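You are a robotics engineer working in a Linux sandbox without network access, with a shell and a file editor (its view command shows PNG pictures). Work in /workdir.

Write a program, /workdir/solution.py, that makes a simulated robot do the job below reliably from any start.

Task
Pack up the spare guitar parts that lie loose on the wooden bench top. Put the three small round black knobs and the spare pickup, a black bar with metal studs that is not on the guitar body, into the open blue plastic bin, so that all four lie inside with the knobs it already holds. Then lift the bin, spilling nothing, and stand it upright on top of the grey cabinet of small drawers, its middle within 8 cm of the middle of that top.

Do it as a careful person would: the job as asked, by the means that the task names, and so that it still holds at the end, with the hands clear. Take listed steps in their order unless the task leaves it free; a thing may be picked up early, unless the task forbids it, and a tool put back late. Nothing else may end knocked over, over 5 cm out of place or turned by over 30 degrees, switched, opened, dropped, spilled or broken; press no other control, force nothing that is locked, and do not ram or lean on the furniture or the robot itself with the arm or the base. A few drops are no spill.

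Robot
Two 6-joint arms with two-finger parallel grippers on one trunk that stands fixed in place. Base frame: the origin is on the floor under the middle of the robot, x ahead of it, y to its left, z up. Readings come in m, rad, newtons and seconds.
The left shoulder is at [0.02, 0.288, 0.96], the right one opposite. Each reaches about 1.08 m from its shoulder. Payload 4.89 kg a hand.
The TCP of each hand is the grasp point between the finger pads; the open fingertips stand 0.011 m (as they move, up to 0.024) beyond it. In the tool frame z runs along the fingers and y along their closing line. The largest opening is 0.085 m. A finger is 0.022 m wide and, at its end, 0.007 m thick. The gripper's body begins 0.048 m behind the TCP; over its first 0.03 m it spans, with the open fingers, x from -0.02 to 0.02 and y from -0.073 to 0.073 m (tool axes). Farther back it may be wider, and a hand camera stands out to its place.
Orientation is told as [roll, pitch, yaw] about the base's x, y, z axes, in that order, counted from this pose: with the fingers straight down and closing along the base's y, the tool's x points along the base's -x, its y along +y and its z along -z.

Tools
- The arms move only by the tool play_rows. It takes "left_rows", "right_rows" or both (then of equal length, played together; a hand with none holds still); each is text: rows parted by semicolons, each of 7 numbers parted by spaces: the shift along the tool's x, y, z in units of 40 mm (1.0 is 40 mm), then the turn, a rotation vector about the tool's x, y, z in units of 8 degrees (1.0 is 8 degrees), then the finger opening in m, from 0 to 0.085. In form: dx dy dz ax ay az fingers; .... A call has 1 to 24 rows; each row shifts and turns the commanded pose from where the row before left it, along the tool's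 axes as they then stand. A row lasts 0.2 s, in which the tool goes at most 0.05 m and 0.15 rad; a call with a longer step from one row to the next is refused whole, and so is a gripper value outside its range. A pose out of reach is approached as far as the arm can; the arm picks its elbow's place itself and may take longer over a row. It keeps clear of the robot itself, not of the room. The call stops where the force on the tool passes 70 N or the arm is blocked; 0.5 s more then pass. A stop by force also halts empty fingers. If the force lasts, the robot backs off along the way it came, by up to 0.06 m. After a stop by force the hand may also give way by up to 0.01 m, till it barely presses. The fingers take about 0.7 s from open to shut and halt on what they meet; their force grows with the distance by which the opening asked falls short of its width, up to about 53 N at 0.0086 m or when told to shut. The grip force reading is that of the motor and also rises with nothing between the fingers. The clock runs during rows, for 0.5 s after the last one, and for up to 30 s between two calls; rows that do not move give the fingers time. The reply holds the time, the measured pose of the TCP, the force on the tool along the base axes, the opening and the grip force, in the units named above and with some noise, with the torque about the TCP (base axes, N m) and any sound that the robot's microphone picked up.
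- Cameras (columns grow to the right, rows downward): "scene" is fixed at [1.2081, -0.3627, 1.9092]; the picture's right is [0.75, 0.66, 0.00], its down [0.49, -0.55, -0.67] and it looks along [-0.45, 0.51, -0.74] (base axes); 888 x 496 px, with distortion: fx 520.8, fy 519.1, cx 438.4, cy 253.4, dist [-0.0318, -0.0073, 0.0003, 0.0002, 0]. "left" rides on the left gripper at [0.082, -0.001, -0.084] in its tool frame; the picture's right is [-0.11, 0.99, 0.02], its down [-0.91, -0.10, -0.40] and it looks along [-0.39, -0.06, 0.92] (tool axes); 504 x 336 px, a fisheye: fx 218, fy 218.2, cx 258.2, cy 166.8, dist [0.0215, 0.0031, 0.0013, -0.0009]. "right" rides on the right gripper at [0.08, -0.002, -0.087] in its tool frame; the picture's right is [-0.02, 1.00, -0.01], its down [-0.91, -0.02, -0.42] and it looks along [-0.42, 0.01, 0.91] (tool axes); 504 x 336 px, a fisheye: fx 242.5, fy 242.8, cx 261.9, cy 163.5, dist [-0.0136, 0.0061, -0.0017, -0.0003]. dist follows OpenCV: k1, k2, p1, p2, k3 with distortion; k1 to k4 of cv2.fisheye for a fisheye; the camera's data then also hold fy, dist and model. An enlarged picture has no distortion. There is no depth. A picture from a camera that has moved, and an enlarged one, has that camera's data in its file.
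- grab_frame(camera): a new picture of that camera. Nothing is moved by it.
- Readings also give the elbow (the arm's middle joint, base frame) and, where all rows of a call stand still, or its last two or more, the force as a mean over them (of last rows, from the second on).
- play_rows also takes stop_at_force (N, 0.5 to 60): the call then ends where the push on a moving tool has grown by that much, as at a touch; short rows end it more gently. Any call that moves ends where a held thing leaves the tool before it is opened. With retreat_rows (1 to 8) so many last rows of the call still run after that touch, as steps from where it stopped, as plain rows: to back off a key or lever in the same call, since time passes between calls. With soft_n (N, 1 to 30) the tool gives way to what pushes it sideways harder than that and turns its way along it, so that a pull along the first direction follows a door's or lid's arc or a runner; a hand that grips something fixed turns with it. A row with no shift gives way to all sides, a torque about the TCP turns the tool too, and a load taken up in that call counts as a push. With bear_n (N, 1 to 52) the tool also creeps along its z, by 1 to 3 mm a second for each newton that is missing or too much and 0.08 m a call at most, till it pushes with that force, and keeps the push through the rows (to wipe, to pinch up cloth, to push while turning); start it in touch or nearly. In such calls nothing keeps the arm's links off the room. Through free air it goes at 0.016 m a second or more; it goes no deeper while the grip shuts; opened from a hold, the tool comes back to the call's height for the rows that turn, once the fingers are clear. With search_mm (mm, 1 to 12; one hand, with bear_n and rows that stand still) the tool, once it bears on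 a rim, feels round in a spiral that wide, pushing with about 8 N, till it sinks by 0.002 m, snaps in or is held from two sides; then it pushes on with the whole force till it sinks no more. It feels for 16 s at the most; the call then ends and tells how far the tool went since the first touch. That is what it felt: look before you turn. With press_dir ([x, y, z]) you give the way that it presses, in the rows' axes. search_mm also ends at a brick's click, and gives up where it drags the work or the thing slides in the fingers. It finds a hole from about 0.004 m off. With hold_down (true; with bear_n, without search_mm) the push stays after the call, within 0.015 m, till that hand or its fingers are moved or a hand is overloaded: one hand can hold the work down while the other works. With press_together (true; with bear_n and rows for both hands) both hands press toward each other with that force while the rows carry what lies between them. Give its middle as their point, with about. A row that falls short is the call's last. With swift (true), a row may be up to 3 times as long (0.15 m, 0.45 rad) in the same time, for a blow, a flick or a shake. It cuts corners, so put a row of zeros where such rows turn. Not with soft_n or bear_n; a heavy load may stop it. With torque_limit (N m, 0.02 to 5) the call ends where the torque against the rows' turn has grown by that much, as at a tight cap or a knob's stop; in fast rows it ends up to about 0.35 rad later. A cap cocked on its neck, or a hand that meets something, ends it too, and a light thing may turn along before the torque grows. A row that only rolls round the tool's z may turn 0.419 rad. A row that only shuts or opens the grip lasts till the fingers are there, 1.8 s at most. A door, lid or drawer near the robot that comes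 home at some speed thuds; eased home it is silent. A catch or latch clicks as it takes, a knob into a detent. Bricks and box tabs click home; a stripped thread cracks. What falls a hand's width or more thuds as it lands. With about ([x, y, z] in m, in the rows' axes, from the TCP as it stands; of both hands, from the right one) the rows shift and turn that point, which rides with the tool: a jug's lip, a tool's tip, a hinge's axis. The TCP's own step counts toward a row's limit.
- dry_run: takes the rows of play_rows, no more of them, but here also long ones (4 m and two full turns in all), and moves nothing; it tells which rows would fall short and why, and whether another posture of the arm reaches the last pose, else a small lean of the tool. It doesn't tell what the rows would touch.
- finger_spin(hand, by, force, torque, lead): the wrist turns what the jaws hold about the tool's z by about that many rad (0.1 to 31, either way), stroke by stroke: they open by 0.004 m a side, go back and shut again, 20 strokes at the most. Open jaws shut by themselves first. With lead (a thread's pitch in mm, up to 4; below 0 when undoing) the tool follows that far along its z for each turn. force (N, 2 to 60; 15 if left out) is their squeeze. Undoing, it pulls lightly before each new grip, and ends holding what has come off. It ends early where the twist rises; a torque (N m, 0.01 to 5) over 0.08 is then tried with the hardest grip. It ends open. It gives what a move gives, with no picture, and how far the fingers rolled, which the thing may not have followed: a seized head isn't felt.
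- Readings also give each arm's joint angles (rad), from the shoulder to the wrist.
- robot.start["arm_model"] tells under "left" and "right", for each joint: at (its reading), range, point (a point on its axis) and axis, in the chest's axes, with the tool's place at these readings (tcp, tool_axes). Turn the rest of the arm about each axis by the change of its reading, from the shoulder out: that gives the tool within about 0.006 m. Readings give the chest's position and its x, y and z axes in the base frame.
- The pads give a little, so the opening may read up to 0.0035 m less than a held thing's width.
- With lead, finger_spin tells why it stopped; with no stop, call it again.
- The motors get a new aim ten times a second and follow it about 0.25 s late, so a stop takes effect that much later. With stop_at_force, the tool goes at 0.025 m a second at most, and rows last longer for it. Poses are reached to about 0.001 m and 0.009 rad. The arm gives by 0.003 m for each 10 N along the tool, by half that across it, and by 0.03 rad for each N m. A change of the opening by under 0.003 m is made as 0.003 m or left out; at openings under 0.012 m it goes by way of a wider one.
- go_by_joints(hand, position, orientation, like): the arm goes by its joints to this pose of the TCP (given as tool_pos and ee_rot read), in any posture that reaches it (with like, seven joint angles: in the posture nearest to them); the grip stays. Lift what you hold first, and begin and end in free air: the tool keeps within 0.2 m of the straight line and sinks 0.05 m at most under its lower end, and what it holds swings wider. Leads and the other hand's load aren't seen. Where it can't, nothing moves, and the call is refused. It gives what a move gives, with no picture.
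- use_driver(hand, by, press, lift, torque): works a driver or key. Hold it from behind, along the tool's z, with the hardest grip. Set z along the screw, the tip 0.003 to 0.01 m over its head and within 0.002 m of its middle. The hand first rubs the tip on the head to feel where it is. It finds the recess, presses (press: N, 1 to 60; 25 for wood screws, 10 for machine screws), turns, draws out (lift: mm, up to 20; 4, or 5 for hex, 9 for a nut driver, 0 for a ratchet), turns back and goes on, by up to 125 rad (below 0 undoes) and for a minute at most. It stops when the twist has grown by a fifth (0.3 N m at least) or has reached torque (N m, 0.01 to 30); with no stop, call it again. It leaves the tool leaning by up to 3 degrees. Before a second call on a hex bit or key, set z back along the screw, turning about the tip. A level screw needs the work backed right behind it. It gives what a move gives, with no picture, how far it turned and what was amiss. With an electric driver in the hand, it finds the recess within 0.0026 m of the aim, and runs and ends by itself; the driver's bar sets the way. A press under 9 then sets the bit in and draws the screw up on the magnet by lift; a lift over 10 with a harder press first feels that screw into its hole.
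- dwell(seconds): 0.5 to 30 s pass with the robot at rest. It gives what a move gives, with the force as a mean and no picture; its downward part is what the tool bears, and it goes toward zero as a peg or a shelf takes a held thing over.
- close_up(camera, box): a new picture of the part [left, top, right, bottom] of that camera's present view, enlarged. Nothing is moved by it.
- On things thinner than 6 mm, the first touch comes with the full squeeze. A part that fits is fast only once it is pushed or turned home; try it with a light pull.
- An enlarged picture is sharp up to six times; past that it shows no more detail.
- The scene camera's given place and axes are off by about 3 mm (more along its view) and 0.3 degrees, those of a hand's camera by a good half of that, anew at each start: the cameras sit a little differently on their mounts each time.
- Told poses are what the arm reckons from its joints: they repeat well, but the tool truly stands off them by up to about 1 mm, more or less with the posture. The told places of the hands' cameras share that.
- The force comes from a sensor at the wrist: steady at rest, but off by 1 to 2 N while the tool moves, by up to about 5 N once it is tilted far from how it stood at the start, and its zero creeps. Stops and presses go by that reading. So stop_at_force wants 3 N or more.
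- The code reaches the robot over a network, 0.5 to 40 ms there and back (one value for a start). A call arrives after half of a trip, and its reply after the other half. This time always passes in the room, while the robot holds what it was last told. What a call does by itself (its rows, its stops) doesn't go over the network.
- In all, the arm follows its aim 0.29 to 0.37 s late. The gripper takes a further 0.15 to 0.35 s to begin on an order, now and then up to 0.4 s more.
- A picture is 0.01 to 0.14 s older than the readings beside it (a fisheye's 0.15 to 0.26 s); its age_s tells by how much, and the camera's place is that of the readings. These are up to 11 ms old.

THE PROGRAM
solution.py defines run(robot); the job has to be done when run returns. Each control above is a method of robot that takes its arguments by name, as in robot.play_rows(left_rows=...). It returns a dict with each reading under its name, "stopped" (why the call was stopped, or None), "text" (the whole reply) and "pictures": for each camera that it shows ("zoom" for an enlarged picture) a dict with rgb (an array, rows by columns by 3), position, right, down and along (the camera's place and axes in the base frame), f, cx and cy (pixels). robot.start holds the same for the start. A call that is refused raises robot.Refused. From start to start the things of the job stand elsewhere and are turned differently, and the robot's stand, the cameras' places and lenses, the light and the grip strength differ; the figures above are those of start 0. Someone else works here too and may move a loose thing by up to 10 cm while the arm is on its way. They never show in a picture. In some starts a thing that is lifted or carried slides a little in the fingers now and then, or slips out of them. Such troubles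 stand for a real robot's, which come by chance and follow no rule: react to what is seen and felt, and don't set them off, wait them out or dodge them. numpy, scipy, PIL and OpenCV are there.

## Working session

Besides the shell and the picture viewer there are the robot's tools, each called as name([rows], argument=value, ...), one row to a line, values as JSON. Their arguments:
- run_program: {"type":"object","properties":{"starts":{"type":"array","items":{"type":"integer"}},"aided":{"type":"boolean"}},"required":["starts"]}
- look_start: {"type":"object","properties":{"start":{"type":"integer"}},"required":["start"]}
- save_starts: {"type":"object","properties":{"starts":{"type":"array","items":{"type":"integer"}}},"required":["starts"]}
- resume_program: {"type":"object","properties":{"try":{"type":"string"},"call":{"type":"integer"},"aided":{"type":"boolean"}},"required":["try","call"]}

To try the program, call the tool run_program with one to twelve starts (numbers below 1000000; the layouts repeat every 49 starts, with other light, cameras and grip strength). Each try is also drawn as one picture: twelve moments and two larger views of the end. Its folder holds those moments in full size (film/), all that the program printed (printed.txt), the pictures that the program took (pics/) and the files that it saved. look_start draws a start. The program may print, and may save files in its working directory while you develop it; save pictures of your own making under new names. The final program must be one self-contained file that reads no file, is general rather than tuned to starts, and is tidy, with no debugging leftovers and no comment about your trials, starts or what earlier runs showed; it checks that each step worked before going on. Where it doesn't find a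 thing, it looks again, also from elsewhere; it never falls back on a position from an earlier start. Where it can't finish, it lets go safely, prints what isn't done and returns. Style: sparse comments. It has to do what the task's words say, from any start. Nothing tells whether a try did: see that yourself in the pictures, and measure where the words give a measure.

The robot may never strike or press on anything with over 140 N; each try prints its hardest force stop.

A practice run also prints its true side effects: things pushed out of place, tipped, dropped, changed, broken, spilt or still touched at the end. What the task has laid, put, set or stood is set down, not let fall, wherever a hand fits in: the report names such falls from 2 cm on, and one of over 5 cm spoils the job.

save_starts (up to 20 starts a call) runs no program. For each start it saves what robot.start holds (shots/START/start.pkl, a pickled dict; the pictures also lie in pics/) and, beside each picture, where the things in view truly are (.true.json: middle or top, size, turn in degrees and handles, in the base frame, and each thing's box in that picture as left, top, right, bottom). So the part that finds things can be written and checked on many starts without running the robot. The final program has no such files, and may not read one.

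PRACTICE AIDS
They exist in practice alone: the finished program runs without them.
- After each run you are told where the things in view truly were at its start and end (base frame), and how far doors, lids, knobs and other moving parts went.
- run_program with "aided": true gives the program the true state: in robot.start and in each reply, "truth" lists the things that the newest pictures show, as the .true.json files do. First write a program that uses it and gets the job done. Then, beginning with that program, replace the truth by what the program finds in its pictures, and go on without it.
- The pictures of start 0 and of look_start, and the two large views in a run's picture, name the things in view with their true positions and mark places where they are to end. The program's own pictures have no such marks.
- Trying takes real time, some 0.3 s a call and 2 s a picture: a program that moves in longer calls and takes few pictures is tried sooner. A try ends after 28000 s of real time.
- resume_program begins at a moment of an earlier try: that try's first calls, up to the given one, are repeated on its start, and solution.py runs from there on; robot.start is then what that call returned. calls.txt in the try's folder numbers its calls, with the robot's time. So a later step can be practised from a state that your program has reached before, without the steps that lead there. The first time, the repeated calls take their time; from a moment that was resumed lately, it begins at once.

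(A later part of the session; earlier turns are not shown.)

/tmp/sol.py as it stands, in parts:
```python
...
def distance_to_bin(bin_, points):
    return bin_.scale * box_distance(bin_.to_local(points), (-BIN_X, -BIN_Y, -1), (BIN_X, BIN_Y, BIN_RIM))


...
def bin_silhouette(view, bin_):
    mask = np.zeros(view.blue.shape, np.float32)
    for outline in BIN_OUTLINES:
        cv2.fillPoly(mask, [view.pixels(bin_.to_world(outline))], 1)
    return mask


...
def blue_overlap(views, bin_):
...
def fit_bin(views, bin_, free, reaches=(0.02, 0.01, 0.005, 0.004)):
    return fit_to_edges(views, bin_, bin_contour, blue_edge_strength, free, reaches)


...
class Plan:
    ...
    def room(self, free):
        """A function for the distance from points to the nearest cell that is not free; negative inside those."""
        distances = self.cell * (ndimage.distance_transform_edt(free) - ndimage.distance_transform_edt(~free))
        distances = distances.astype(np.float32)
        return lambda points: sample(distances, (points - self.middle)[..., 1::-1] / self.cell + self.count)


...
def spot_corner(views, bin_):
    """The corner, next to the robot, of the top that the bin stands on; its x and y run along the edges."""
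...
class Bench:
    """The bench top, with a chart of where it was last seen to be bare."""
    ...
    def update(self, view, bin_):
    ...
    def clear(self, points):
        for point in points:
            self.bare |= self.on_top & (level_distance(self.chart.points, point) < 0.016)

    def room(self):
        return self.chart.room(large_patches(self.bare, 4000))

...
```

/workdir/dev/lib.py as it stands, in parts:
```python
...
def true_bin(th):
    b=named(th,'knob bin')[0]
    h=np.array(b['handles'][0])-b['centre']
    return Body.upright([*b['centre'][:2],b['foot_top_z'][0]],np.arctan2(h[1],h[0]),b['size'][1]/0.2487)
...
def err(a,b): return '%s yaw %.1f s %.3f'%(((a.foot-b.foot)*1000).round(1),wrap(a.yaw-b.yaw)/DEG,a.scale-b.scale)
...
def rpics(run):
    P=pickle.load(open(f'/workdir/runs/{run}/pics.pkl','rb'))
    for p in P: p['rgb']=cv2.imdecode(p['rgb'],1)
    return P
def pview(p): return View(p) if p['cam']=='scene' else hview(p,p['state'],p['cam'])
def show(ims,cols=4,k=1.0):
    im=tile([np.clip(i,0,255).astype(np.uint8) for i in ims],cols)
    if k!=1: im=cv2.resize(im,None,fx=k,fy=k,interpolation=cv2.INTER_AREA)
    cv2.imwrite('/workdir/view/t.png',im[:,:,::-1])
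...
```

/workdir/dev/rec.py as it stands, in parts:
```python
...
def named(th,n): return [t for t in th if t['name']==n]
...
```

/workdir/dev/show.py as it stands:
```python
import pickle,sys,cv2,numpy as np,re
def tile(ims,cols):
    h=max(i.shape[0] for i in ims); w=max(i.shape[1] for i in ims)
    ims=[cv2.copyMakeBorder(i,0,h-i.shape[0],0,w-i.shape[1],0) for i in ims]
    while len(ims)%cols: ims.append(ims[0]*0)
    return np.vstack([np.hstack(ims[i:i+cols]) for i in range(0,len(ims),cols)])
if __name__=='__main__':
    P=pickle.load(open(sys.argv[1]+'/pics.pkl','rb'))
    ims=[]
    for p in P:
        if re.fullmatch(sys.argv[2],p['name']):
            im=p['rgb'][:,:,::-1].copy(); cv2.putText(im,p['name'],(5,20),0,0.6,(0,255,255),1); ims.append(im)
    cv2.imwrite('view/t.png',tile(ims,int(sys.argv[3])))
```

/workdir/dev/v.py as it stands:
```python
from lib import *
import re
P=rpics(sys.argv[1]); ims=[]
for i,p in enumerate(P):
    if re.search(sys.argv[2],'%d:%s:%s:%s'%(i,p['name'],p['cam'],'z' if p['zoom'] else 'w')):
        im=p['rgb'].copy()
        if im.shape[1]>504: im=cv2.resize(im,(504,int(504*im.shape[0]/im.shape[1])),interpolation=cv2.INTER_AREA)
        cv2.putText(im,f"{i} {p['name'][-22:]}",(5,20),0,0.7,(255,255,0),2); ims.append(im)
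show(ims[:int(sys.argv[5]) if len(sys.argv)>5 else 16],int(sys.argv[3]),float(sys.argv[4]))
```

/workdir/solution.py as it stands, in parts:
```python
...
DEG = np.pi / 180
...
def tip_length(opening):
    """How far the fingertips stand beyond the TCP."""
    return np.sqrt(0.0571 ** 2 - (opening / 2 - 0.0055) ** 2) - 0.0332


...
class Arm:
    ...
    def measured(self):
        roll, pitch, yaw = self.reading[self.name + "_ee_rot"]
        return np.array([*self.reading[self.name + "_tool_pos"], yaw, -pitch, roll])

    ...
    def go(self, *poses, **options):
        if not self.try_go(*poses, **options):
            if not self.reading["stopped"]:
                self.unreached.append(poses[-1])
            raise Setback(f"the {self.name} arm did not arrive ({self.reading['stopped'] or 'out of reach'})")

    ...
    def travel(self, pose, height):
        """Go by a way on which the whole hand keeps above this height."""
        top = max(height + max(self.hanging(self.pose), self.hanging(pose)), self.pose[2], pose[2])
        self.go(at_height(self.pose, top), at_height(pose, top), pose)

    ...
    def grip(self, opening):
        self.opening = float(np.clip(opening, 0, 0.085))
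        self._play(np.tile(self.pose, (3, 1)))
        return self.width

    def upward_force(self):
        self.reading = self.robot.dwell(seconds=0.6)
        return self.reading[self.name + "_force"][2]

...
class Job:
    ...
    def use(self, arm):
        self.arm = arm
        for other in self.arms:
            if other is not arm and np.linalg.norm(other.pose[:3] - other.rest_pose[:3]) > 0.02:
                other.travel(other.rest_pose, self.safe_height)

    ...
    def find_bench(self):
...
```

View /workdir/view/t.png

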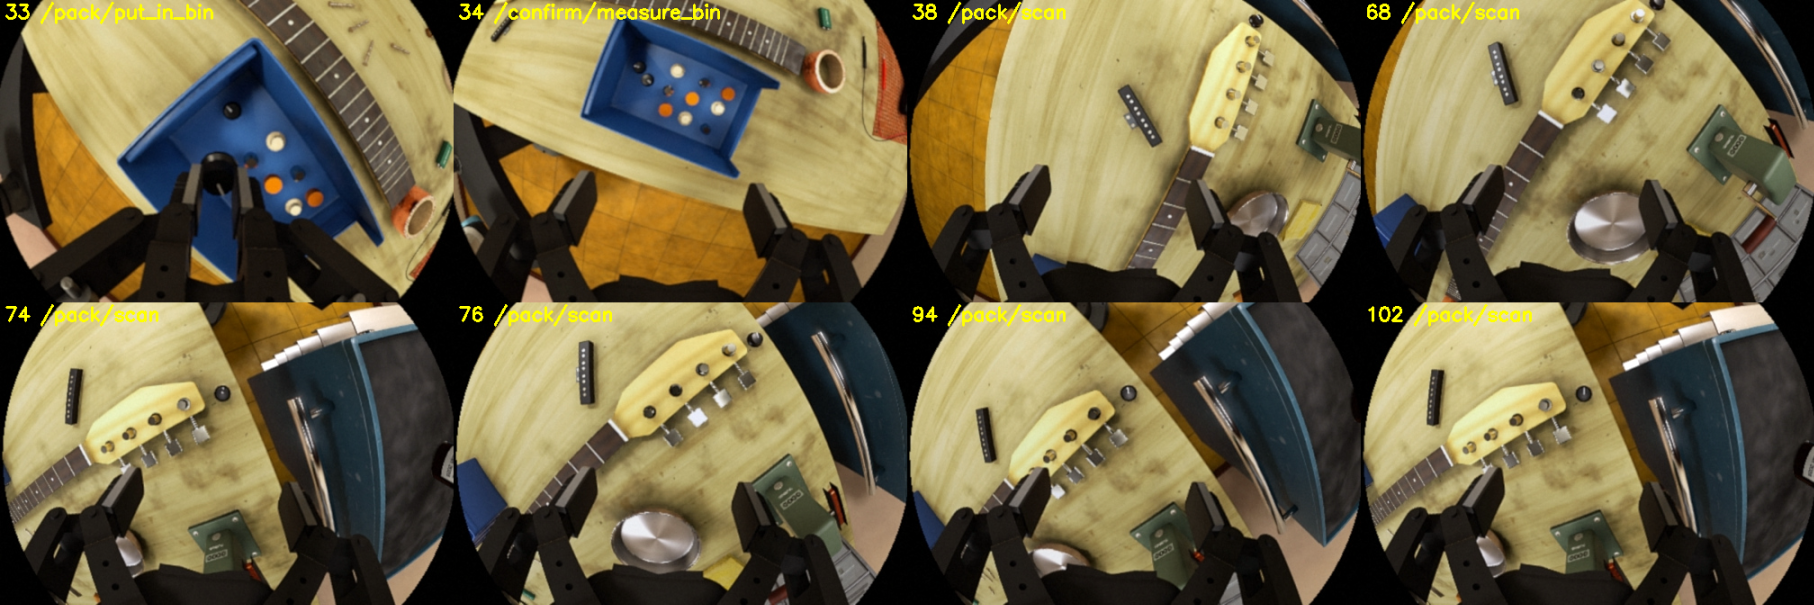

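```bash
cd /workdir/dev && python v.py 011_start2 '^(13|37|67|73|75|93|99|101):' 4 0.9; python - <<'E'
from lib import *
P=rpics('011_start2')
for i in (13,37,67,73,75,93,99,101): print(i,P[i]['cam'],np.round(P[i]['position'],3),np.round(P[i]['along'],2))
E
```

```text
13 left [0.573 0.366 1.323] [ 0.31  0.07 -0.95]
37 left [0.45  0.41  1.182] [ 0.31  0.07 -0.95]
67 left [0.452 0.412 1.183] [ 0.31  0.07 -0.95]
73 left [0.514 0.345 1.183] [ 0.31  0.07 -0.95]
75 left [0.453 0.411 1.183] [ 0.28  0.15 -0.95]
93 left [0.524 0.336 1.182] [ 0.32 -0.01 -0.95]
99 left [0.525 0.334 1.183] [ 0.31  0.07 -0.95]
101 left [0.461 0.299 1.172] [ 0.51  0.09 -0.85]
```

View /workdir/view/t.png

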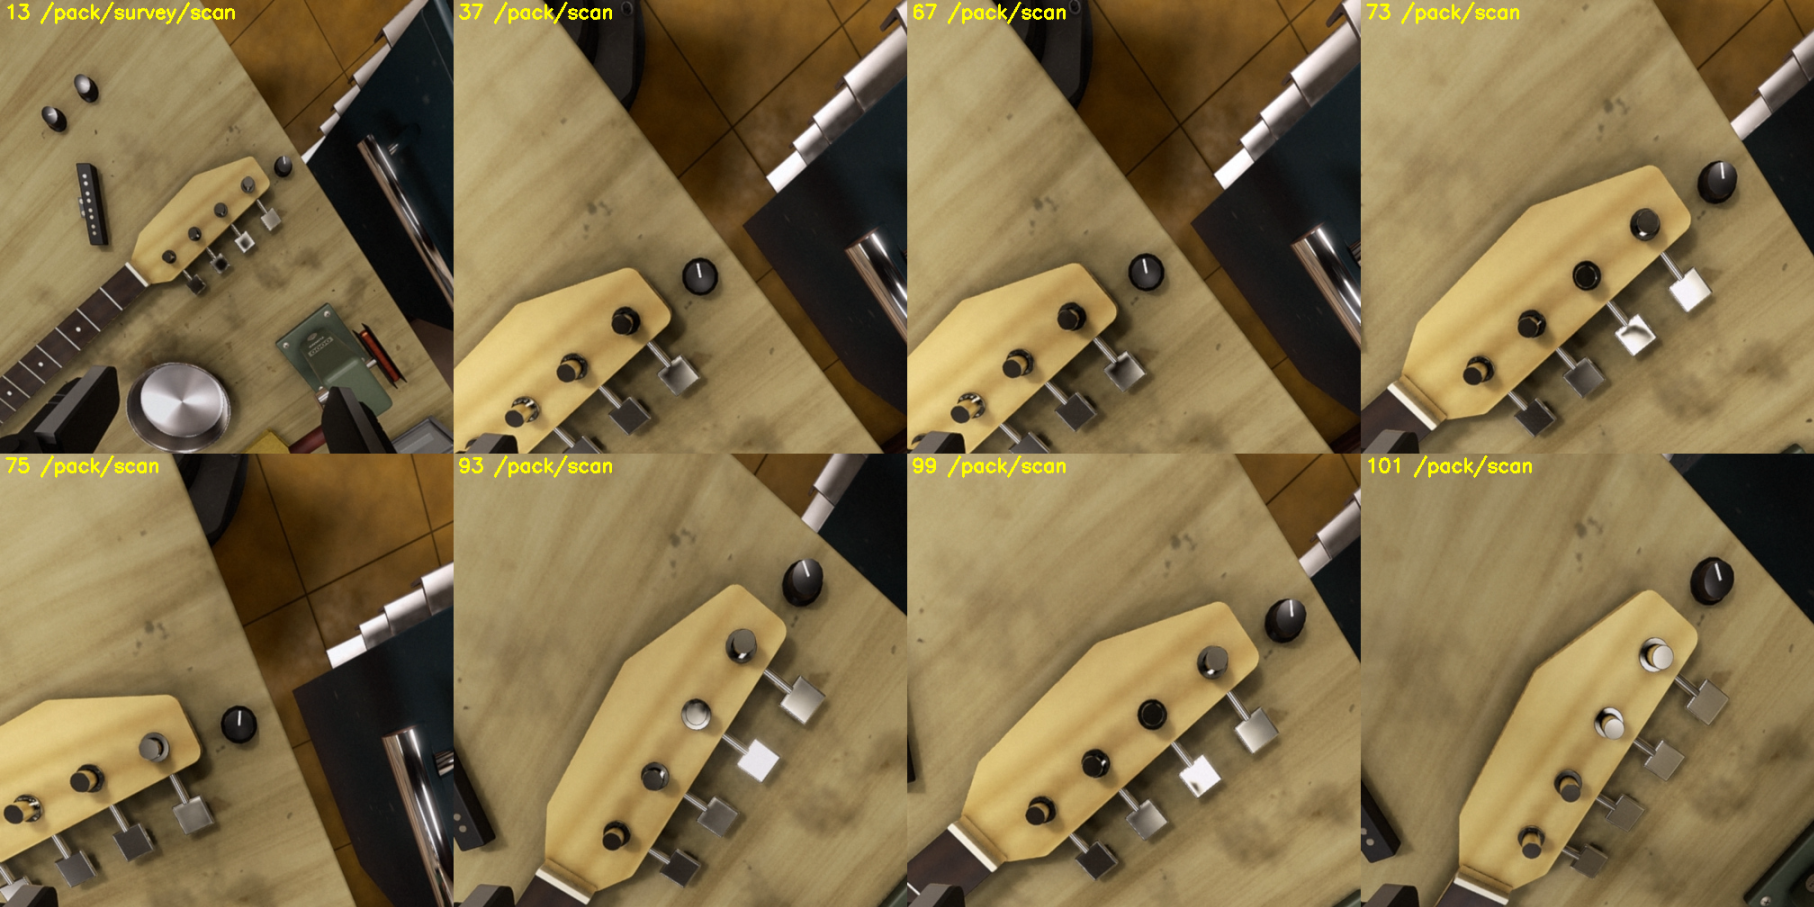

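```bash
cd /workdir && cat > dev/x_grip.py <<'E'

def run(robot):
    job=Job(robot); job.find_bench()
    th=robot.start['truth']
    ks=[t for t in named(th,'control knob')]
    print([ (t['centre'],t['size'],t['foot_top_z']) for t in ks], job.bench.height)
    t=min(ks,key=lambda t:t['centre'][1]); c=np.array(t['centre']); z0=t['foot_top_z'][0]
    arm=job.arms[1]; job.use(arm); arm.opening=0.04
    def P(gap,lean=0): return np.array([c[0],c[1],z0+gap+tip_length(0.021),40*DEG,lean,0])
    arm.travel(P(0.05),job.safe_height)
    for gap in (0.013,0.011,0.009,0.007,0.006,0.005,0.004,0.003,0.002,0.001):
        arm.go(P(gap),step=0.005)
        f0=arm.upward_force(); z=arm.measured[2]-P(0)[2]
        w=arm.grip(0); st=arm.reading['stopped']; f1=arm.upward_force()
        print(gap,'z %.4f'%z,'w',w,'f',f0,f1,'z %.4f'%(arm.measured[2]-P(0)[2]),st and st[:90],arm.reading['right_force'])
        arm.grip(0.04)
        r=robot.grab_frame(camera='right'); t=min(named(r['truth'],'control knob'),key=lambda t:np.linalg.norm(np.array(t['centre'])-c)); c=np.array(t['centre'])
    arm.go(P(0.1))
E
cat src/*.py dev/rec.py dev/x_grip.py > solution.py
```

```text
(no output)
```

run_program(starts=[7], aided=true)

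```text
start 7: the program ran to its end; ended at 100 s after 80 calls; force stops 1, the hardest at 70 N; side effects: none; picture: runs/012_start7/film.png
truly, at the start (base frame, m): control knob middle [0.327, 0.054, 0.895], turned -140.0 degrees; knob bin middle [0.605, -0.175, 0.952], turned -64.0 degrees; control knob middle [0.256, 0.194, 0.895], turned 117.0 degrees; control knob middle [0.407, -0.066, 0.895], turned 169.0 degrees; spare pickup middle [0.546, 0.055, 0.896], turned 40.0 degrees; parts cabinet top top [0.989, 0.622, 1.201], turned -47.0 degrees
truly, at the end (base frame, m): control knob middle [0.327, 0.054, 0.895], turned -140.0 degrees; knob bin middle [0.605, -0.175, 0.952], turned -64.0 degrees; control knob middle [0.256, 0.194, 0.895], turned 117.0 degrees; control knob middle [0.407, -0.066, 0.895], turned 171.0 degrees; spare pickup middle [0.546, 0.055, 0.896], turned 40.0 degrees; parts cabinet top top [0.989, 0.622, 1.201], turned -47.0 degrees; dome knob middle [0.521, -0.169, 0.9], turned -64.0 degrees; skirted knob middle [0.561, -0.153, 0.898], turned 77.0 degrees; skirted knob middle [0.535, -0.213, 0.898], turned -17.0 degrees; barrel knob middle [0.599, -0.137, 0.897], turned -142.0 degrees; barrel knob middle [0.582, -0.188, 0.897], turned 124.0 degrees; barrel knob middle [0.544, -0.245, 0.897], turned 30.0 degrees; dome knob middle [0.622, -0.164, 0.9], turned -95.0 degrees; dome knob middle [0.589, -0.224, 0.9], turned 171.0 degrees; skirted knob middle [0.639, -0.203, 0.898], turned -48.0 degrees; cap middle [0.314, 0.702, 1.138], turned -69.0 degrees
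truly, parts that move: E tuning key turns from 0 (shut) to 360 (open) degrees: -0 at the start, -0 to -0 on the way, -0 at the end; A tuning key turns from 0 (shut) to 360 (open) degrees: -0 at the start, -0 to -0 on the way, -0 at the end; D tuning key turns from 0 (shut) to 360 (open) degrees: -0 at the start, -0 to -0 on the way, -0 at the end; G tuning key turns from 0 (shut) to 360 (open) degrees: -0 at the start, -0 to -0 on the way, -0 at the end; winder crank turns from 0 (shut) to 360 (open) degrees: 0 at the start, 0 to 0 on the way, 0 at the end
[([0.327, 0.054, 0.895], [0.025, 0.025, 0.017], [0.886, 0.903]), ([0.256, 0.194, 0.895], [0.025, 0.025, 0.017], [0.886, 0.903]), ([0.407, -0.066, 0.895], [0.025, 0.025, 0.017], [0.886, 0.903])] 0.8865775966775822
0.013 z 0.0132 w 0.0184 f 0.9 0.9 z 0.0132 None [0.2, 0.3, 0.9]
0.011 z 0.0110 w 0.0188 f 0.9 0.9 z 0.0110 None [-0.1, 0.8, 0.9]
0.009 z 0.0090 w 0.0192 f 0.4 0.7 z 0.0090 None [-0.3, 1.0, 0.7]
0.007 z 0.0071 w 0.0192 f 0.6 0.4 z 0.0071 None [-0.2, 0.6, 0.4]
0.006 z 0.0060 w 0.0196 f 0.1 0.5 z 0.0060 None [-0.8, 0.9, 0.5]
0.005 z 0.0050 w 0.0196 f -0.2 0.0 z 0.0050 None [-0.8, 0.4, 0.0]
0.004 z 0.0040 w 0.0196 f 0.2 1.2 z 0.0044 None [-0.3, 0.2, 1.2]
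0.003 z 0.0029 w 0.0196 f 0.7 5.7 z 0.0045 None [-1.4, -0.7, 5.7]
0.002 z 0.0011 w 0.0224 f 0.7 2.7 z 0.0039 stopped in row 1 (right hand): the force on the tool passed its limit at 70 N (the reading [-1.0, 0.1, 2.7]
0.001 z 0.0000 w 0.0252 f 0.3 1.4 z 0.0002 None [-0.3, 0.5, 1.4]
```

```bash
cd /workdir/dev && python v.py 011_start7 '^(98|99|100|101|102|103|104|105|106):' 3 1.0; python - <<'E'
from lib import *
P=rpics('011_start7')
for i in range(97,107):
    th=P[i]['truth']; b=named(th,'knob bin')
    print(i,P[i]['cam'],np.round(P[i]['position'],3),b and (b[0]['centre'],b[0]['yaw'],b[0]['foot_top_z']))
E
head -12 ../runs/011_start7/log.txt | cut -c1-200
```

```text
97 right [ 0.612 -0.173  1.296] ([0.605, -0.175, 0.952], -64.0, [0.886, 1.017])
98 left [ 0.665 -0.015  1.047] ([0.605, -0.175, 0.952], -64.0, [0.886, 1.017])
99 scene [ 1.213 -0.17   2.107] ([0.605, -0.175, 0.952], -64.0, [0.886, 1.017])
100 left [0.557 0.506 1.421] ([0.983, 0.642, 1.267], 43.0, [1.201, 1.332])
101 left [0.557 0.506 1.421] ([0.983, 0.642, 1.267], 43.0, [1.201, 1.332])
102 scene [ 1.213 -0.17   2.107] ([0.983, 0.642, 1.267], 43.0, [1.201, 1.332])
103 scene [ 1.213 -0.17   2.107] ([0.983, 0.642, 1.267], 43.0, [1.201, 1.332])
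104 scene [ 1.213 -0.17   2.107] ([0.983, 0.642, 1.267], 43.0, [1.201, 1.332])
105 left [0.557 0.506 1.421] ([0.983, 0.642, 1.267], 43.0, [1.201, 1.332])
106 right [ 0.311 -0.54   1.546] ([0.983, 0.642, 1.267], 43.0, [1.201, 1.332])
   [17] play_rows stopped in row 17 (left hand): the force on the tool changed by as much as was asked; the commanded  {}
   17 p5 /find_bench/feel_bench/feel_down (left [0.3985 0.1638 0.8391][0. 0. 0.]) -> 0.071179 
   19 p5 /find_bench/feel_bench (.) -> 0.88658 
   29 p7 /find_bench/measure_bin/refit_bin (. (.) (0 1 3 6)) -> 0.003885 
        bin B([ 0.6067 -0.1719  0.8866] y-154.1 s0.982) overlap 0.92 share 0.98 [1.7 3.1 0.6] yaw 0.0 s -0.011
   29 p7 /find_bench/measure_bin (. (0 1 3 6)) -> 0 
   29 p7 /find_bench (.) -> None 
   42 p9 /find_cabinet/fit_cabinet  -> (B([0.9959 0.6271 0.8866] y-46.9 s0.982) 0.81818) 
   44 p12 /find_cabinet/fit_cabinet  -> (B([0.9944 0.6245 0.8866] y-46.6 s0.999) 0.96367) 
   44 p12 /find_cabinet (.) -> None 
   50 p14 /pack/survey/scan (. [0.541 0.351 0.887] 0.44 0.27) -> ((pickup B([0.5482 0.0617 0.8866] y37.0 s0.982) 1.4983) (pickup B([0.6854 0.5987 0.8866] y43.5 s0.982) 0.75796) (pickup B([0.5545 0.286
   54 p16 /pack/survey/scan (. [0.337 0.159 0.887] 0.44 0.27) -> ((pickup B([0.5479 0.0584 0.8866] y39.3 s0.982) 1.8541) (pickup B([0.1783 0.2217 0.8866] y47.7 s0.982) 0.67567) (pickup B([0.2064 0.068
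```

View /workdir/view/t.png

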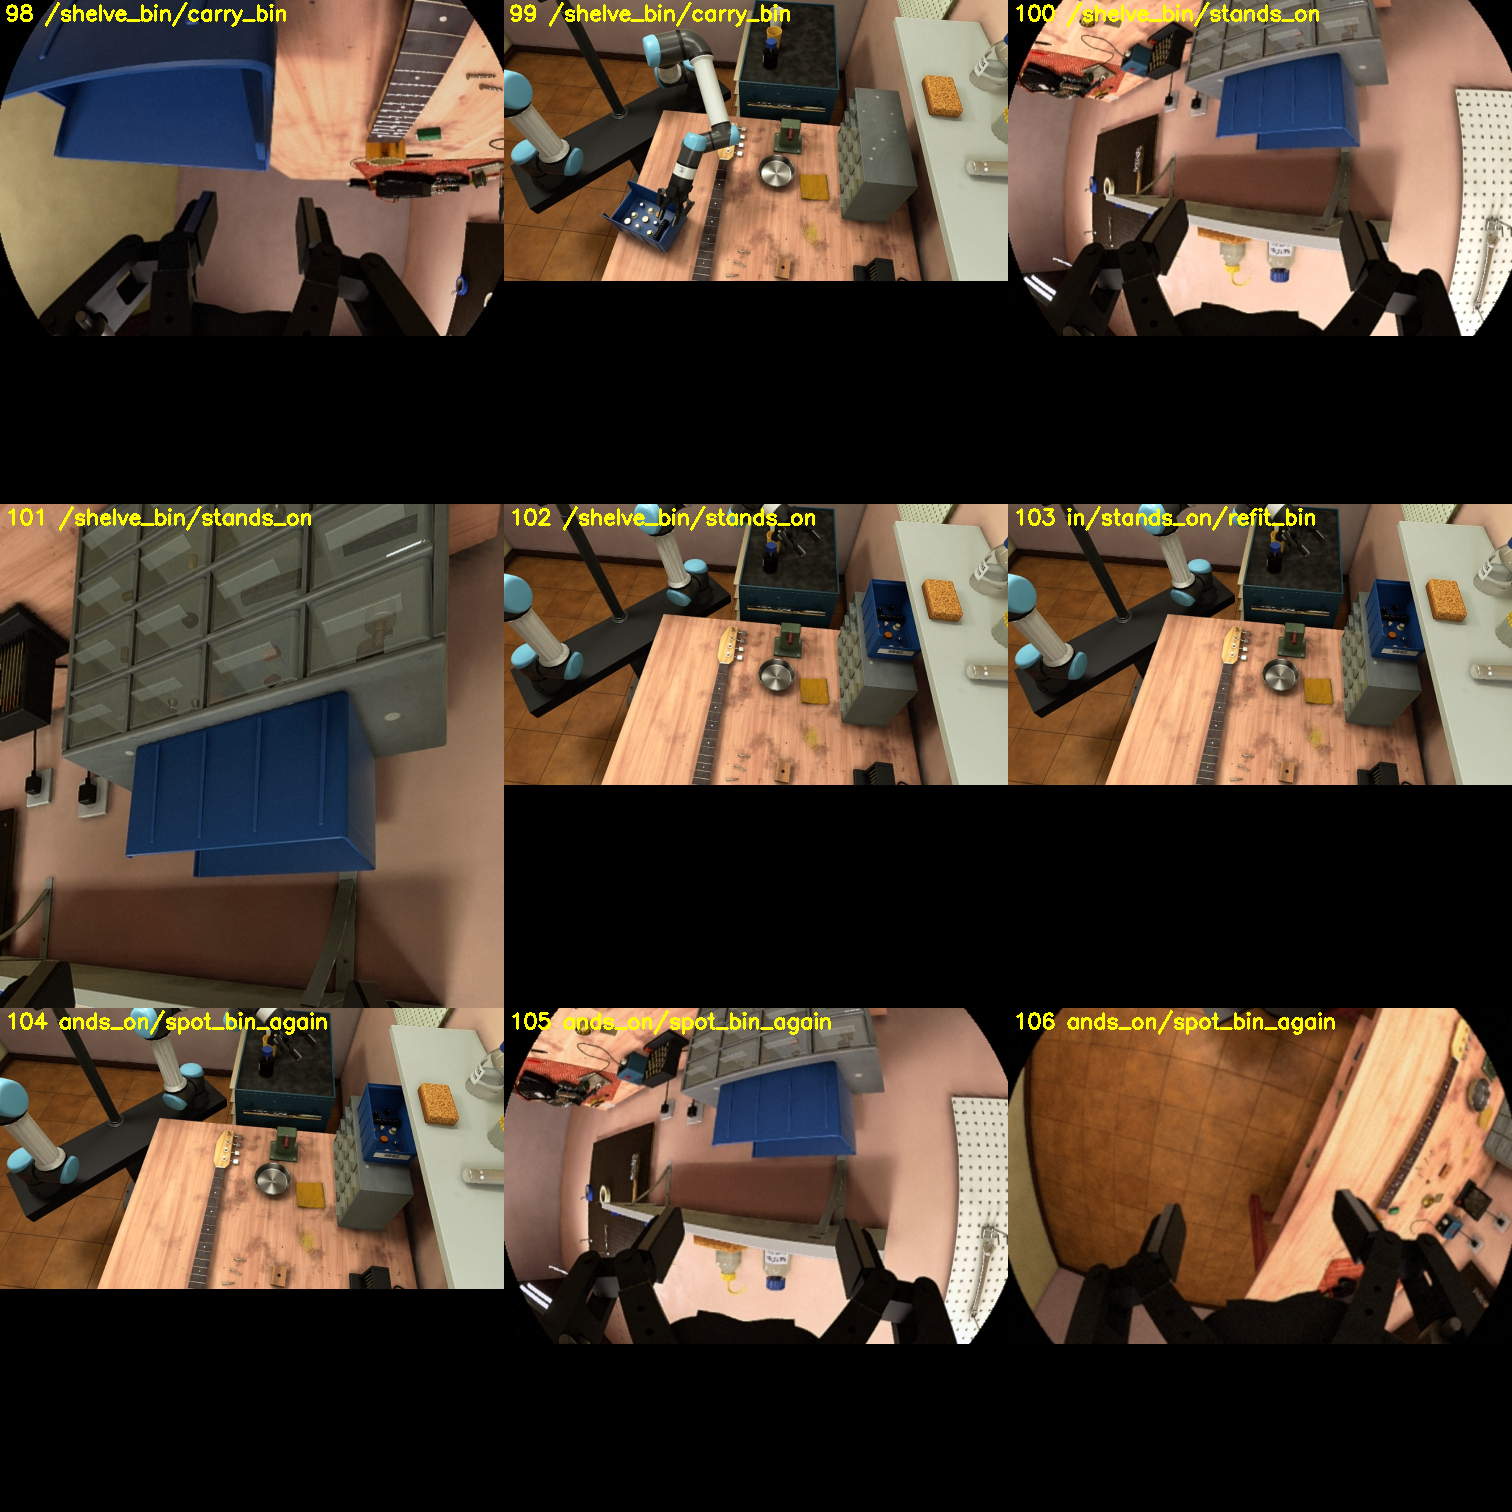

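```bash
cd /workdir/dev && python - <<'E'
from lib import *
ims=[]
for run in('011_start7','011_start6','011_start9','011_start19','010_start0'):
    P=rpics(run)
    I=[i for i,p in enumerate(P) if p['name'].endswith('stands_on') and (p['zoom'] or p['cam']=='scene')][:2]
    V=[pview(P[i]) for i in I]; tb=true_bin(P[I[0]]['truth']); tb.scale-=0.011
    b,sh=fit_bin(V,tb,[0,1,3],(0.015,0.008,0.004,0.004))
    print(run,err(b,tb),sh,[round(blue_overlap([v],b),2) for v in V],[round(fit_bin([v],b,[0,1,3],(0.004,))[1],2) for v in V])
    if run=='011_start7':
        for v in V:
            im=v.rgb.copy(); im[...,0]=v.blue*255; im[...,1]=bin_silhouette(v,b)*150; ims.append(im*(0.4+0.6*v.clear[...,None]))
show(ims,2,0.8)
E
```

```text
011_start7 [4.  7.1 0. ] yaw -0.4 s 0.000 0.32974910394265233 [np.float32(0.86), np.float32(0.7)] [np.float64(0.47), np.float64(0.6)]
011_start6 [-1.1 10.1  0. ] yaw 0.3 s 0.000 0.6173285198555957 [np.float32(0.79), np.float32(0.91)] [np.float64(0.5), np.float64(0.95)]
011_start9 [1.7 1.  0. ] yaw -0.2 s 0.000 0.5263157894736842 [np.float32(0.8), np.float32(0.57)] [np.float64(0.96), np.float64(0.45)]
011_start19 [4.3 6.5 0. ] yaw 0.1 s 0.000 0.5657492354740061 [np.float32(0.98), np.float32(0.68)] [np.float64(0.97), np.float64(0.48)]Traceback (most recent call last):
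  File "<stdin>", line 6, in <module>
IndexError: list index out of range
```

View /workdir/view/t.png

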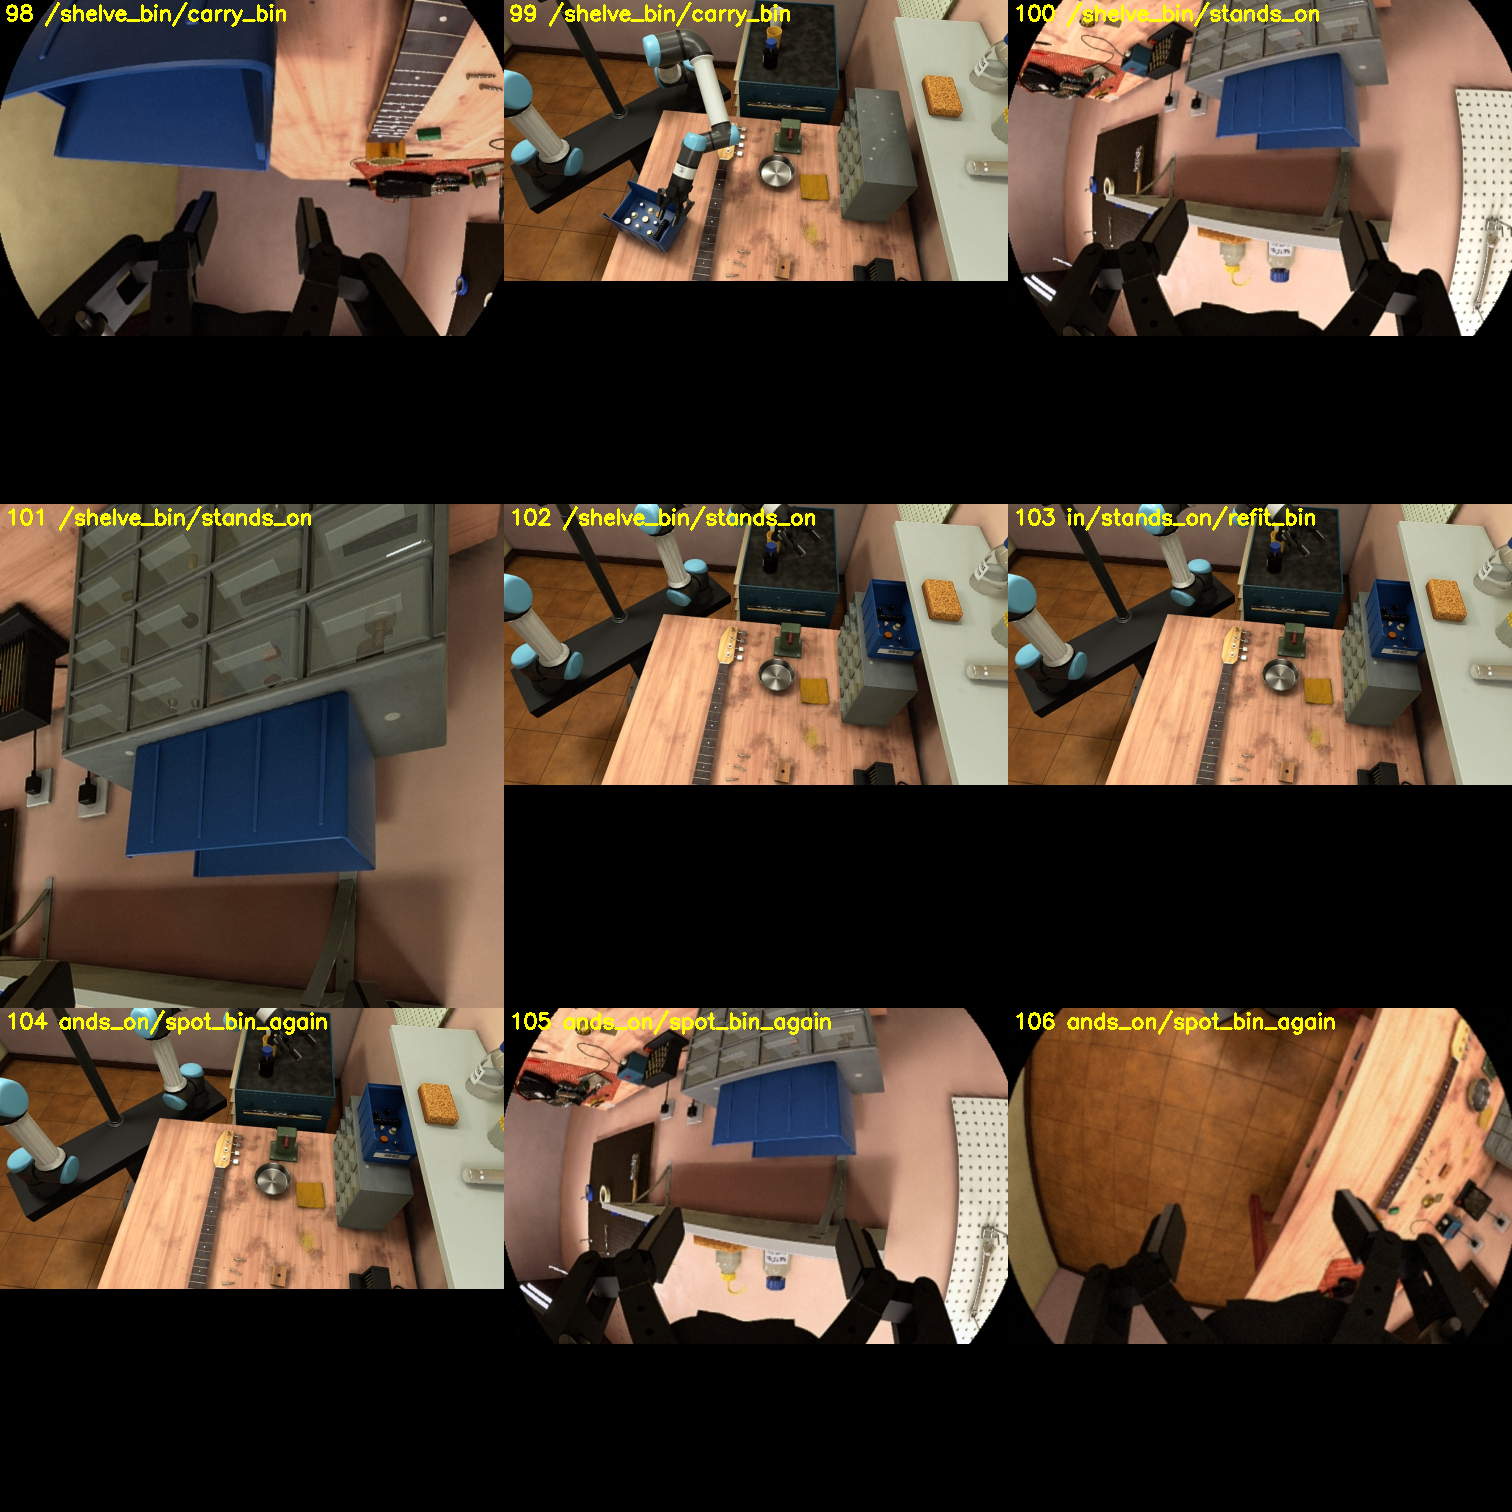

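```bash
cd /workdir && f() { grep -v '\] play_rows  {}\|\] dwell  {}' runs/$1/log.txt | cut -c1-210; }; f 011_start6 | grep 'shelve\|let_go' | head -24; echo; f 011_start26 | grep -v 'survey' | sed -n '1,22p'; cd dev; python - <<'E'
from lib import *
for run in('011_start19','011_start9'):
    P=rpics(run); seen=[]
    for i,p in enumerate(P):
        for t in p['truth'] or []:
            if t['name'] in('control knob','spare pickup','knob bin') and not any(n==t['name'] and np.linalg.norm(np.array(c)-t['centre'])<0.004 for n,c in seen):
                seen.append((t['name'],t['centre'])); print(run,i,'%.0f'%p['state']['clock'],p['name'],t['name'],t['centre'],t['size'])
E
```

```text
  295 p56 /shelve_bin/measure_bin/refit_bin (. (.) (0 1 3)) -> 0.0002301 
  295 p56 /shelve_bin/measure_bin (.) -> 0 
  295 p56 /shelve_bin/plan_shelving  -> (inf left None None) 
  295 p56 /shelve_bin/plan_shelving  -> (inf right None None) 
  295 p56 /shelve_bin/shift_bin/plan_shelving  -> (inf left None None) 
  295 p56 /shelve_bin/shift_bin/plan_shelving  -> (inf right None None) 
  295 p56 /shelve_bin/shift_bin/plan_shelving  -> (3.2768 left [0.503  0.0721 1.0437][25. 65.  0.] [0.9118 0.7117 1.3618][53. 65.  0.]) 
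  295 p56 /shelve_bin/shift_bin/plan_shelving  -> (inf right None None) 
  317 p58 /shelve_bin/shift_bin/carry_bin/refit_bin (. (. .)) -> 0.0031559 
  320 p58 /shelve_bin/shift_bin/carry_bin/feel_down (left [ 0.6376 -0.0526  1.0277][55.  0.  0.]) -> 7.4301e-05 
  321 p58 /shelve_bin/shift_bin/carry_bin/upward_force (left) -> -0.2 
  323 p58 /shelve_bin/shift_bin/carry_bin/grip (left 0) -> 0.0032 
  326 p58 /shelve_bin/shift_bin/carry_bin/upward_force (left) -> -6.3 
  330 p58 /shelve_bin/shift_bin/carry_bin/feel_down (left [0.5483 0.0933 1.0077][25.  0.  0.]) -> 0.023697 
  332 p58 /shelve_bin/shift_bin/carry_bin/grip (left 0.045) -> 0.0449 
  336 p58 /shelve_bin/shift_bin/carry_bin (. (0 left [ 0.6376 -0.0526  1.0277][55.  0.  0.] [0.5483 0.0933 1.0277][25.  0.  0.]) 0.93967) -> None 
  340 p60 /shelve_bin/shift_bin/measure_bin/refit_bin (. (.) (0 1 3)) -> 0.0048774 
  340 p60 /shelve_bin/shift_bin/measure_bin (.) -> 0 
  340 p60 /shelve_bin/shift_bin (. [1.015 0.715 1.233] .) -> True cpu 5.8
  340 p60 /shelve_bin (.) -> None cpu 8.2
  342 p62 /shelve_bin/measure_bin/refit_bin (. (.) (0 1 3)) -> 0.00038311 
  342 p62 /shelve_bin/measure_bin (.) -> 0 
  342 p62 /shelve_bin/plan_shelving  -> (3.2853 left [0.5036 0.0748 1.0437][26. 65.  0.] [0.9118 0.7117 1.3618][53. 65.  0.]) 
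  342 p62 /shelve_bin/plan_shelving  -> (inf right None None) 

   [18] play_rows stopped in row 15 (left hand): the force on the tool changed by as much as was asked; the commanded  {}
   18 p5 /find_bench/feel_bench/feel_down (left [0.4461 0.3074 0.8657][0. 0. 0.]) -> 0.077894 
   19 p5 /find_bench/feel_bench (.) -> 0.91988 
   27 p7 /find_bench/measure_bin/refit_bin (. (.) (0 1 3 6)) -> 0.0063109 
        bin B([0.9855 0.2719 0.9199] y153.0 s1.008) overlap 0.93 share 0.98 [ 0.5 -1.1  0.9] yaw -0.5 s -0.001
   27 p7 /find_bench/measure_bin (. (0 1 3 6)) -> 0 
   27 p7 /find_bench (.) -> None 
   39 p9 /find_cabinet/fit_cabinet  -> (B([0.6451 1.168  0.9199] y-3.8 s1.008) 0.89066) 
   40 p12 /find_cabinet/fit_cabinet  -> (B([0.6459 1.1666 0.9199] y-3.6 s1.021) 0.95593) 
   40 p12 /find_cabinet (.) -> None 
   67 p22 /pack/scan (. [0.464 0.708 0.92 ] 0.3 0.13 [-0. -0. -1.]) -> ((knob B([0.4651 0.7068 0.9199] y0.0 s1.008) 2.6786) (knob B([0.428  0.5864 0.9199] y0.0 s1.008) 1.0029)) 
   67 p22 /pack/transfer_for (. (knob B([0.4651 0.7068 0.9199] y0.0 s1.008) 2.6786) B([0.9855 0.2719 0.9199] y153.0 s1.008) .) -> ((inf None) left) 
   67 p22 /pack/shift_bin (. [0.465 0.707 0.92 ] .) -> False 
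   67 p22 /pack !! a knob lies where no hand can take it to the bin
   71 p22 /let_go (.) -> None 
   73 p24 /pack/scan (. [0.465 0.707 0.92 ] 0.3 0.13 [-0. -0. -1.]) -> ((knob B([0.4653 0.7068 0.9199] y0.0 s1.008) 2.6069) (knob B([0.4281 0.5863 0.9199] y0.0 s1.008) 1.0962) (knob B([0.4771 0.5818 0.9199] y0.
   73 p24 /pack/transfer_for (. (knob B([0.4653 0.7068 0.9199] y0.0 s1.008) 2.6069) B([0.9855 0.2719 0.9199] y153.0 s1.008) .) -> ((inf None) left) cpu 2.1
   73 p24 /pack/shift_bin (. [0.465 0.707 0.92 ] .) -> False 
   73 p24 /pack !! a knob lies where no hand can take it to the bin
   77 p24 /let_go (.) -> None 
   79 p26 /pack/scan (. [0.465 0.707 0.92 ] 0.3 0.13 [-0. -0. -1.]) -> ((knob B([0.4653 0.7068 0.9199] y0.0 s1.008) 2.6159) (knob B([0.4281 0.5863 0.9199] y0.0 s1.008) 1.0805) (knob B([0.4771 0.5818 0.9199] y0.
   79 p26 /pack/transfer_for (. (knob B([0.4653 0.7068 0.9199] y0.0 s1.008) 2.6159) B([0.9855 0.2719 0.9199] y153.0 s1.008) .) -> ((inf None) left) 
011_start19 0 0 /find_bench control knob [0.572, 0.434, 0.839] [0.023, 0.023, 0.016]
011_start19 0 0 /find_bench knob bin [0.691, -0.053, 0.892] [0.146, 0.229, 0.122]
011_start19 0 0 /find_bench control knob [0.468, 0.187, 0.839] [0.023, 0.023, 0.016]
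011_start19 0 0 /find_bench control knob [0.422, 0.123, 0.839] [0.023, 0.023, 0.016]
011_start19 0 0 /find_bench spare pickup [0.402, 0.069, 0.84] [0.092, 0.029, 0.018]
011_start19 26 85 /pack/put_in_bin control knob [0.633, -0.004, 0.995] [0.023, 0.023, 0.016]
011_start19 27 102 /confirm/measure_bin control knob [0.637, -0.005, 0.843] [0.023, 0.023, 0.016]
011_start19 33 132 /pack/put_in_bin control knob [0.652, 0.014, 0.994] [0.023, 0.023, 0.016]
011_start19 34 148 /confirm/measure_bin control knob [0.653, 0.019, 0.843] [0.023, 0.023, 0.016]
011_start19 44 186 /pack/put_in_bin control knob [0.614, -0.031, 0.992] [0.023, 0.023, 0.016]
011_start19 45 203 /confirm/measure_bin control knob [0.611, -0.029, 0.843] [0.023, 0.023, 0.016]
011_start19 53 229 /pack/scan spare pickup [0.481, 0.027, 0.84] [0.092, 0.029, 0.018]
011_start19 61 251 /pack/put_in_bin spare pickup [0.647, -0.025, 0.992] [0.092, 0.029, 0.018]
011_start19 62 270 /pack/put_in_bin spare pickup [0.661, -0.02, 0.989] [0.092, 0.029, 0.018]
011_start19 63 284 /confirm/measure_bin spare pickup [0.663, -0.025, 0.844] [0.092, 0.029, 0.018]
011_start19 69 329 /shelve_bin/stands_on control knob [0.887, 0.69, 1.136] [0.023, 0.023, 0.016]
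011_start19 69 329 /shelve_bin/stands_on knob bin [0.969, 0.706, 1.185] [0.146, 0.229, 0.122]
011_start19 69 329 /shelve_bin/stands_on control knob [0.898, 0.724, 1.136] [0.023, 0.023, 0.016]
011_start19 69 329 /shelve_bin/stands_on control knob [0.901, 0.752, 1.136] [0.023, 0.023, 0.016]
011_start19 69 329 /shelve_bin/stands_on spare pickup [0.931, 0.718, 1.137] [0.092, 0.029, 0.018]
011_start9 0 0 /find_bench control knob [0.383, 0.077, 0.911] [0.025, 0.025, 0.017]
011_start9 0 0 /find_bench knob bin [0.634, -0.154, 0.969] [0.159, 0.249, 0.132]
011_start9 0 0 /find_bench control knob [0.215, 0.25, 0.911] [0.025, 0.025, 0.017]
011_start9 0 0 /find_bench control knob [0.442, 0.185, 0.911] [0.025, 0.025, 0.017]
011_start9 0 0 /find_bench spare pickup [0.485, 0.087, 0.912] [0.099, 0.032, 0.019]
011_start9 30 138 /confirm/measure_bin control knob [0.44, -0.017, 0.911] [0.025, 0.025, 0.017]
011_start9 36 167 /pack/put_in_bin control knob [0.575, -0.218, 1.077] [0.025, 0.025, 0.017]
011_start9 37 194 /confirm/measure_bin control knob [0.579, -0.219, 0.916] [0.025, 0.025, 0.017]
011_start9 43 236 /confirm/measure_bin control knob [0.394, 0.067, 0.911] [0.025, 0.025, 0.017]
011_start9 52 276 /pack/put_in_bin control knob [0.551, -0.192, 1.08] [0.025, 0.025, 0.017]
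011_start9 53 292 /confirm/measure_bin control knob [0.55, -0.193, 0.916] [0.025, 0.025, 0.017]
011_start9 59 322 /pack/put_in_bin control knob [0.598, -0.239, 1.078] [0.025, 0.025, 0.017]
011_start9 60 338 /confirm/measure_bin control knob [0.597, -0.246, 0.916] [0.025, 0.025, 0.017]
011_start9 66 374 /pack/put_in_bin spare pickup [0.58, -0.184, 1.075] [0.099, 0.032, 0.019]
011_start9 67 389 /confirm/measure_bin spare pickup [0.579, -0.182, 0.917] [0.099, 0.032, 0.019]
011_start9 73 443 /shelve_bin/stands_on control knob [1.091, 0.696, 1.233] [0.025, 0.025, 0.017]
011_start9 73 443 /shelve_bin/stands_on knob bin [1.008, 0.618, 1.286] [0.159, 0.249, 0.132]
011_start9 73 443 /shelve_bin/stands_on control knob [1.109, 0.627, 1.233] [0.025, 0.025, 0.017]
011_start9 73 443 /shelve_bin/stands_on control knob [1.094, 0.663, 1.233] [0.025, 0.025, 0.017]
011_start9 73 443 /shelve_bin/stands_on spare pickup [1.07, 0.62, 1.234] [0.099, 0.032, 0.019]
```

```bash
cd /workdir/dev && grep -v '\] play_rows  {}\|\] dwell  {}' ../runs/011_start6/log.txt | grep 'plan_shelving\|!!' | tail -8 | cut -c1-200; python - <<'E'
from lib import *
ims=[]
for run in('011_start26','011_start2'):
    P=rpics(run); tb=true_bin(P[0]['truth'])
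    B=Bench(spot_corner([pview(p) for p in P[:3]],tb))
    for p in P[:24]:
        if p['zoom'] and 'cabinet' not in p['name']: B.update(pview(p),tb)
    im=np.zeros(B.bare.shape+(3,)); im[...,0]=B.bare*200; im[...,1]=(B.room()(B.chart.points)>0.015)*200; im[...,2]=B.charted*120+120*(distance_to_bin(tb,B.chart.points)<0)
    ims+=[cv2.resize(im[::-1,::-1],(600,600)),cv2.resize(P[0]['rgb'],(1074,600))]
ims=[np.hstack(ims[:2]),np.hstack(ims[2:])]
show(ims,1,0.85)
E
```

```text
  363 p66 /shelve_bin/shift_bin/plan_shelving  -> (inf left None None) 
  363 p66 /shelve_bin/shift_bin/plan_shelving  -> (inf right None None) 
  363 p66 /shelve_bin/shift_bin/plan_shelving  -> (inf left None None) 
  363 p66 /shelve_bin/shift_bin/plan_shelving  -> (inf right None None) 
  363 p66 /shelve_bin/shift_bin/plan_shelving  -> (2.8132 left [0.538  0.0876 1.0437][-4. 65.  0.] [0.9118 0.7117 1.3618][53. 65.  0.]) 
  363 p66 /shelve_bin/shift_bin/plan_shelving  -> (inf right None None) 
  401 p72 /shelve_bin/plan_shelving  -> (2.8132 left [0.5378 0.0902 1.0437][-5. 65.  0.] [0.9118 0.7117 1.3618][53. 65.  0.]) 
  401 p72 /shelve_bin/plan_shelving  -> (inf right None None) 
```

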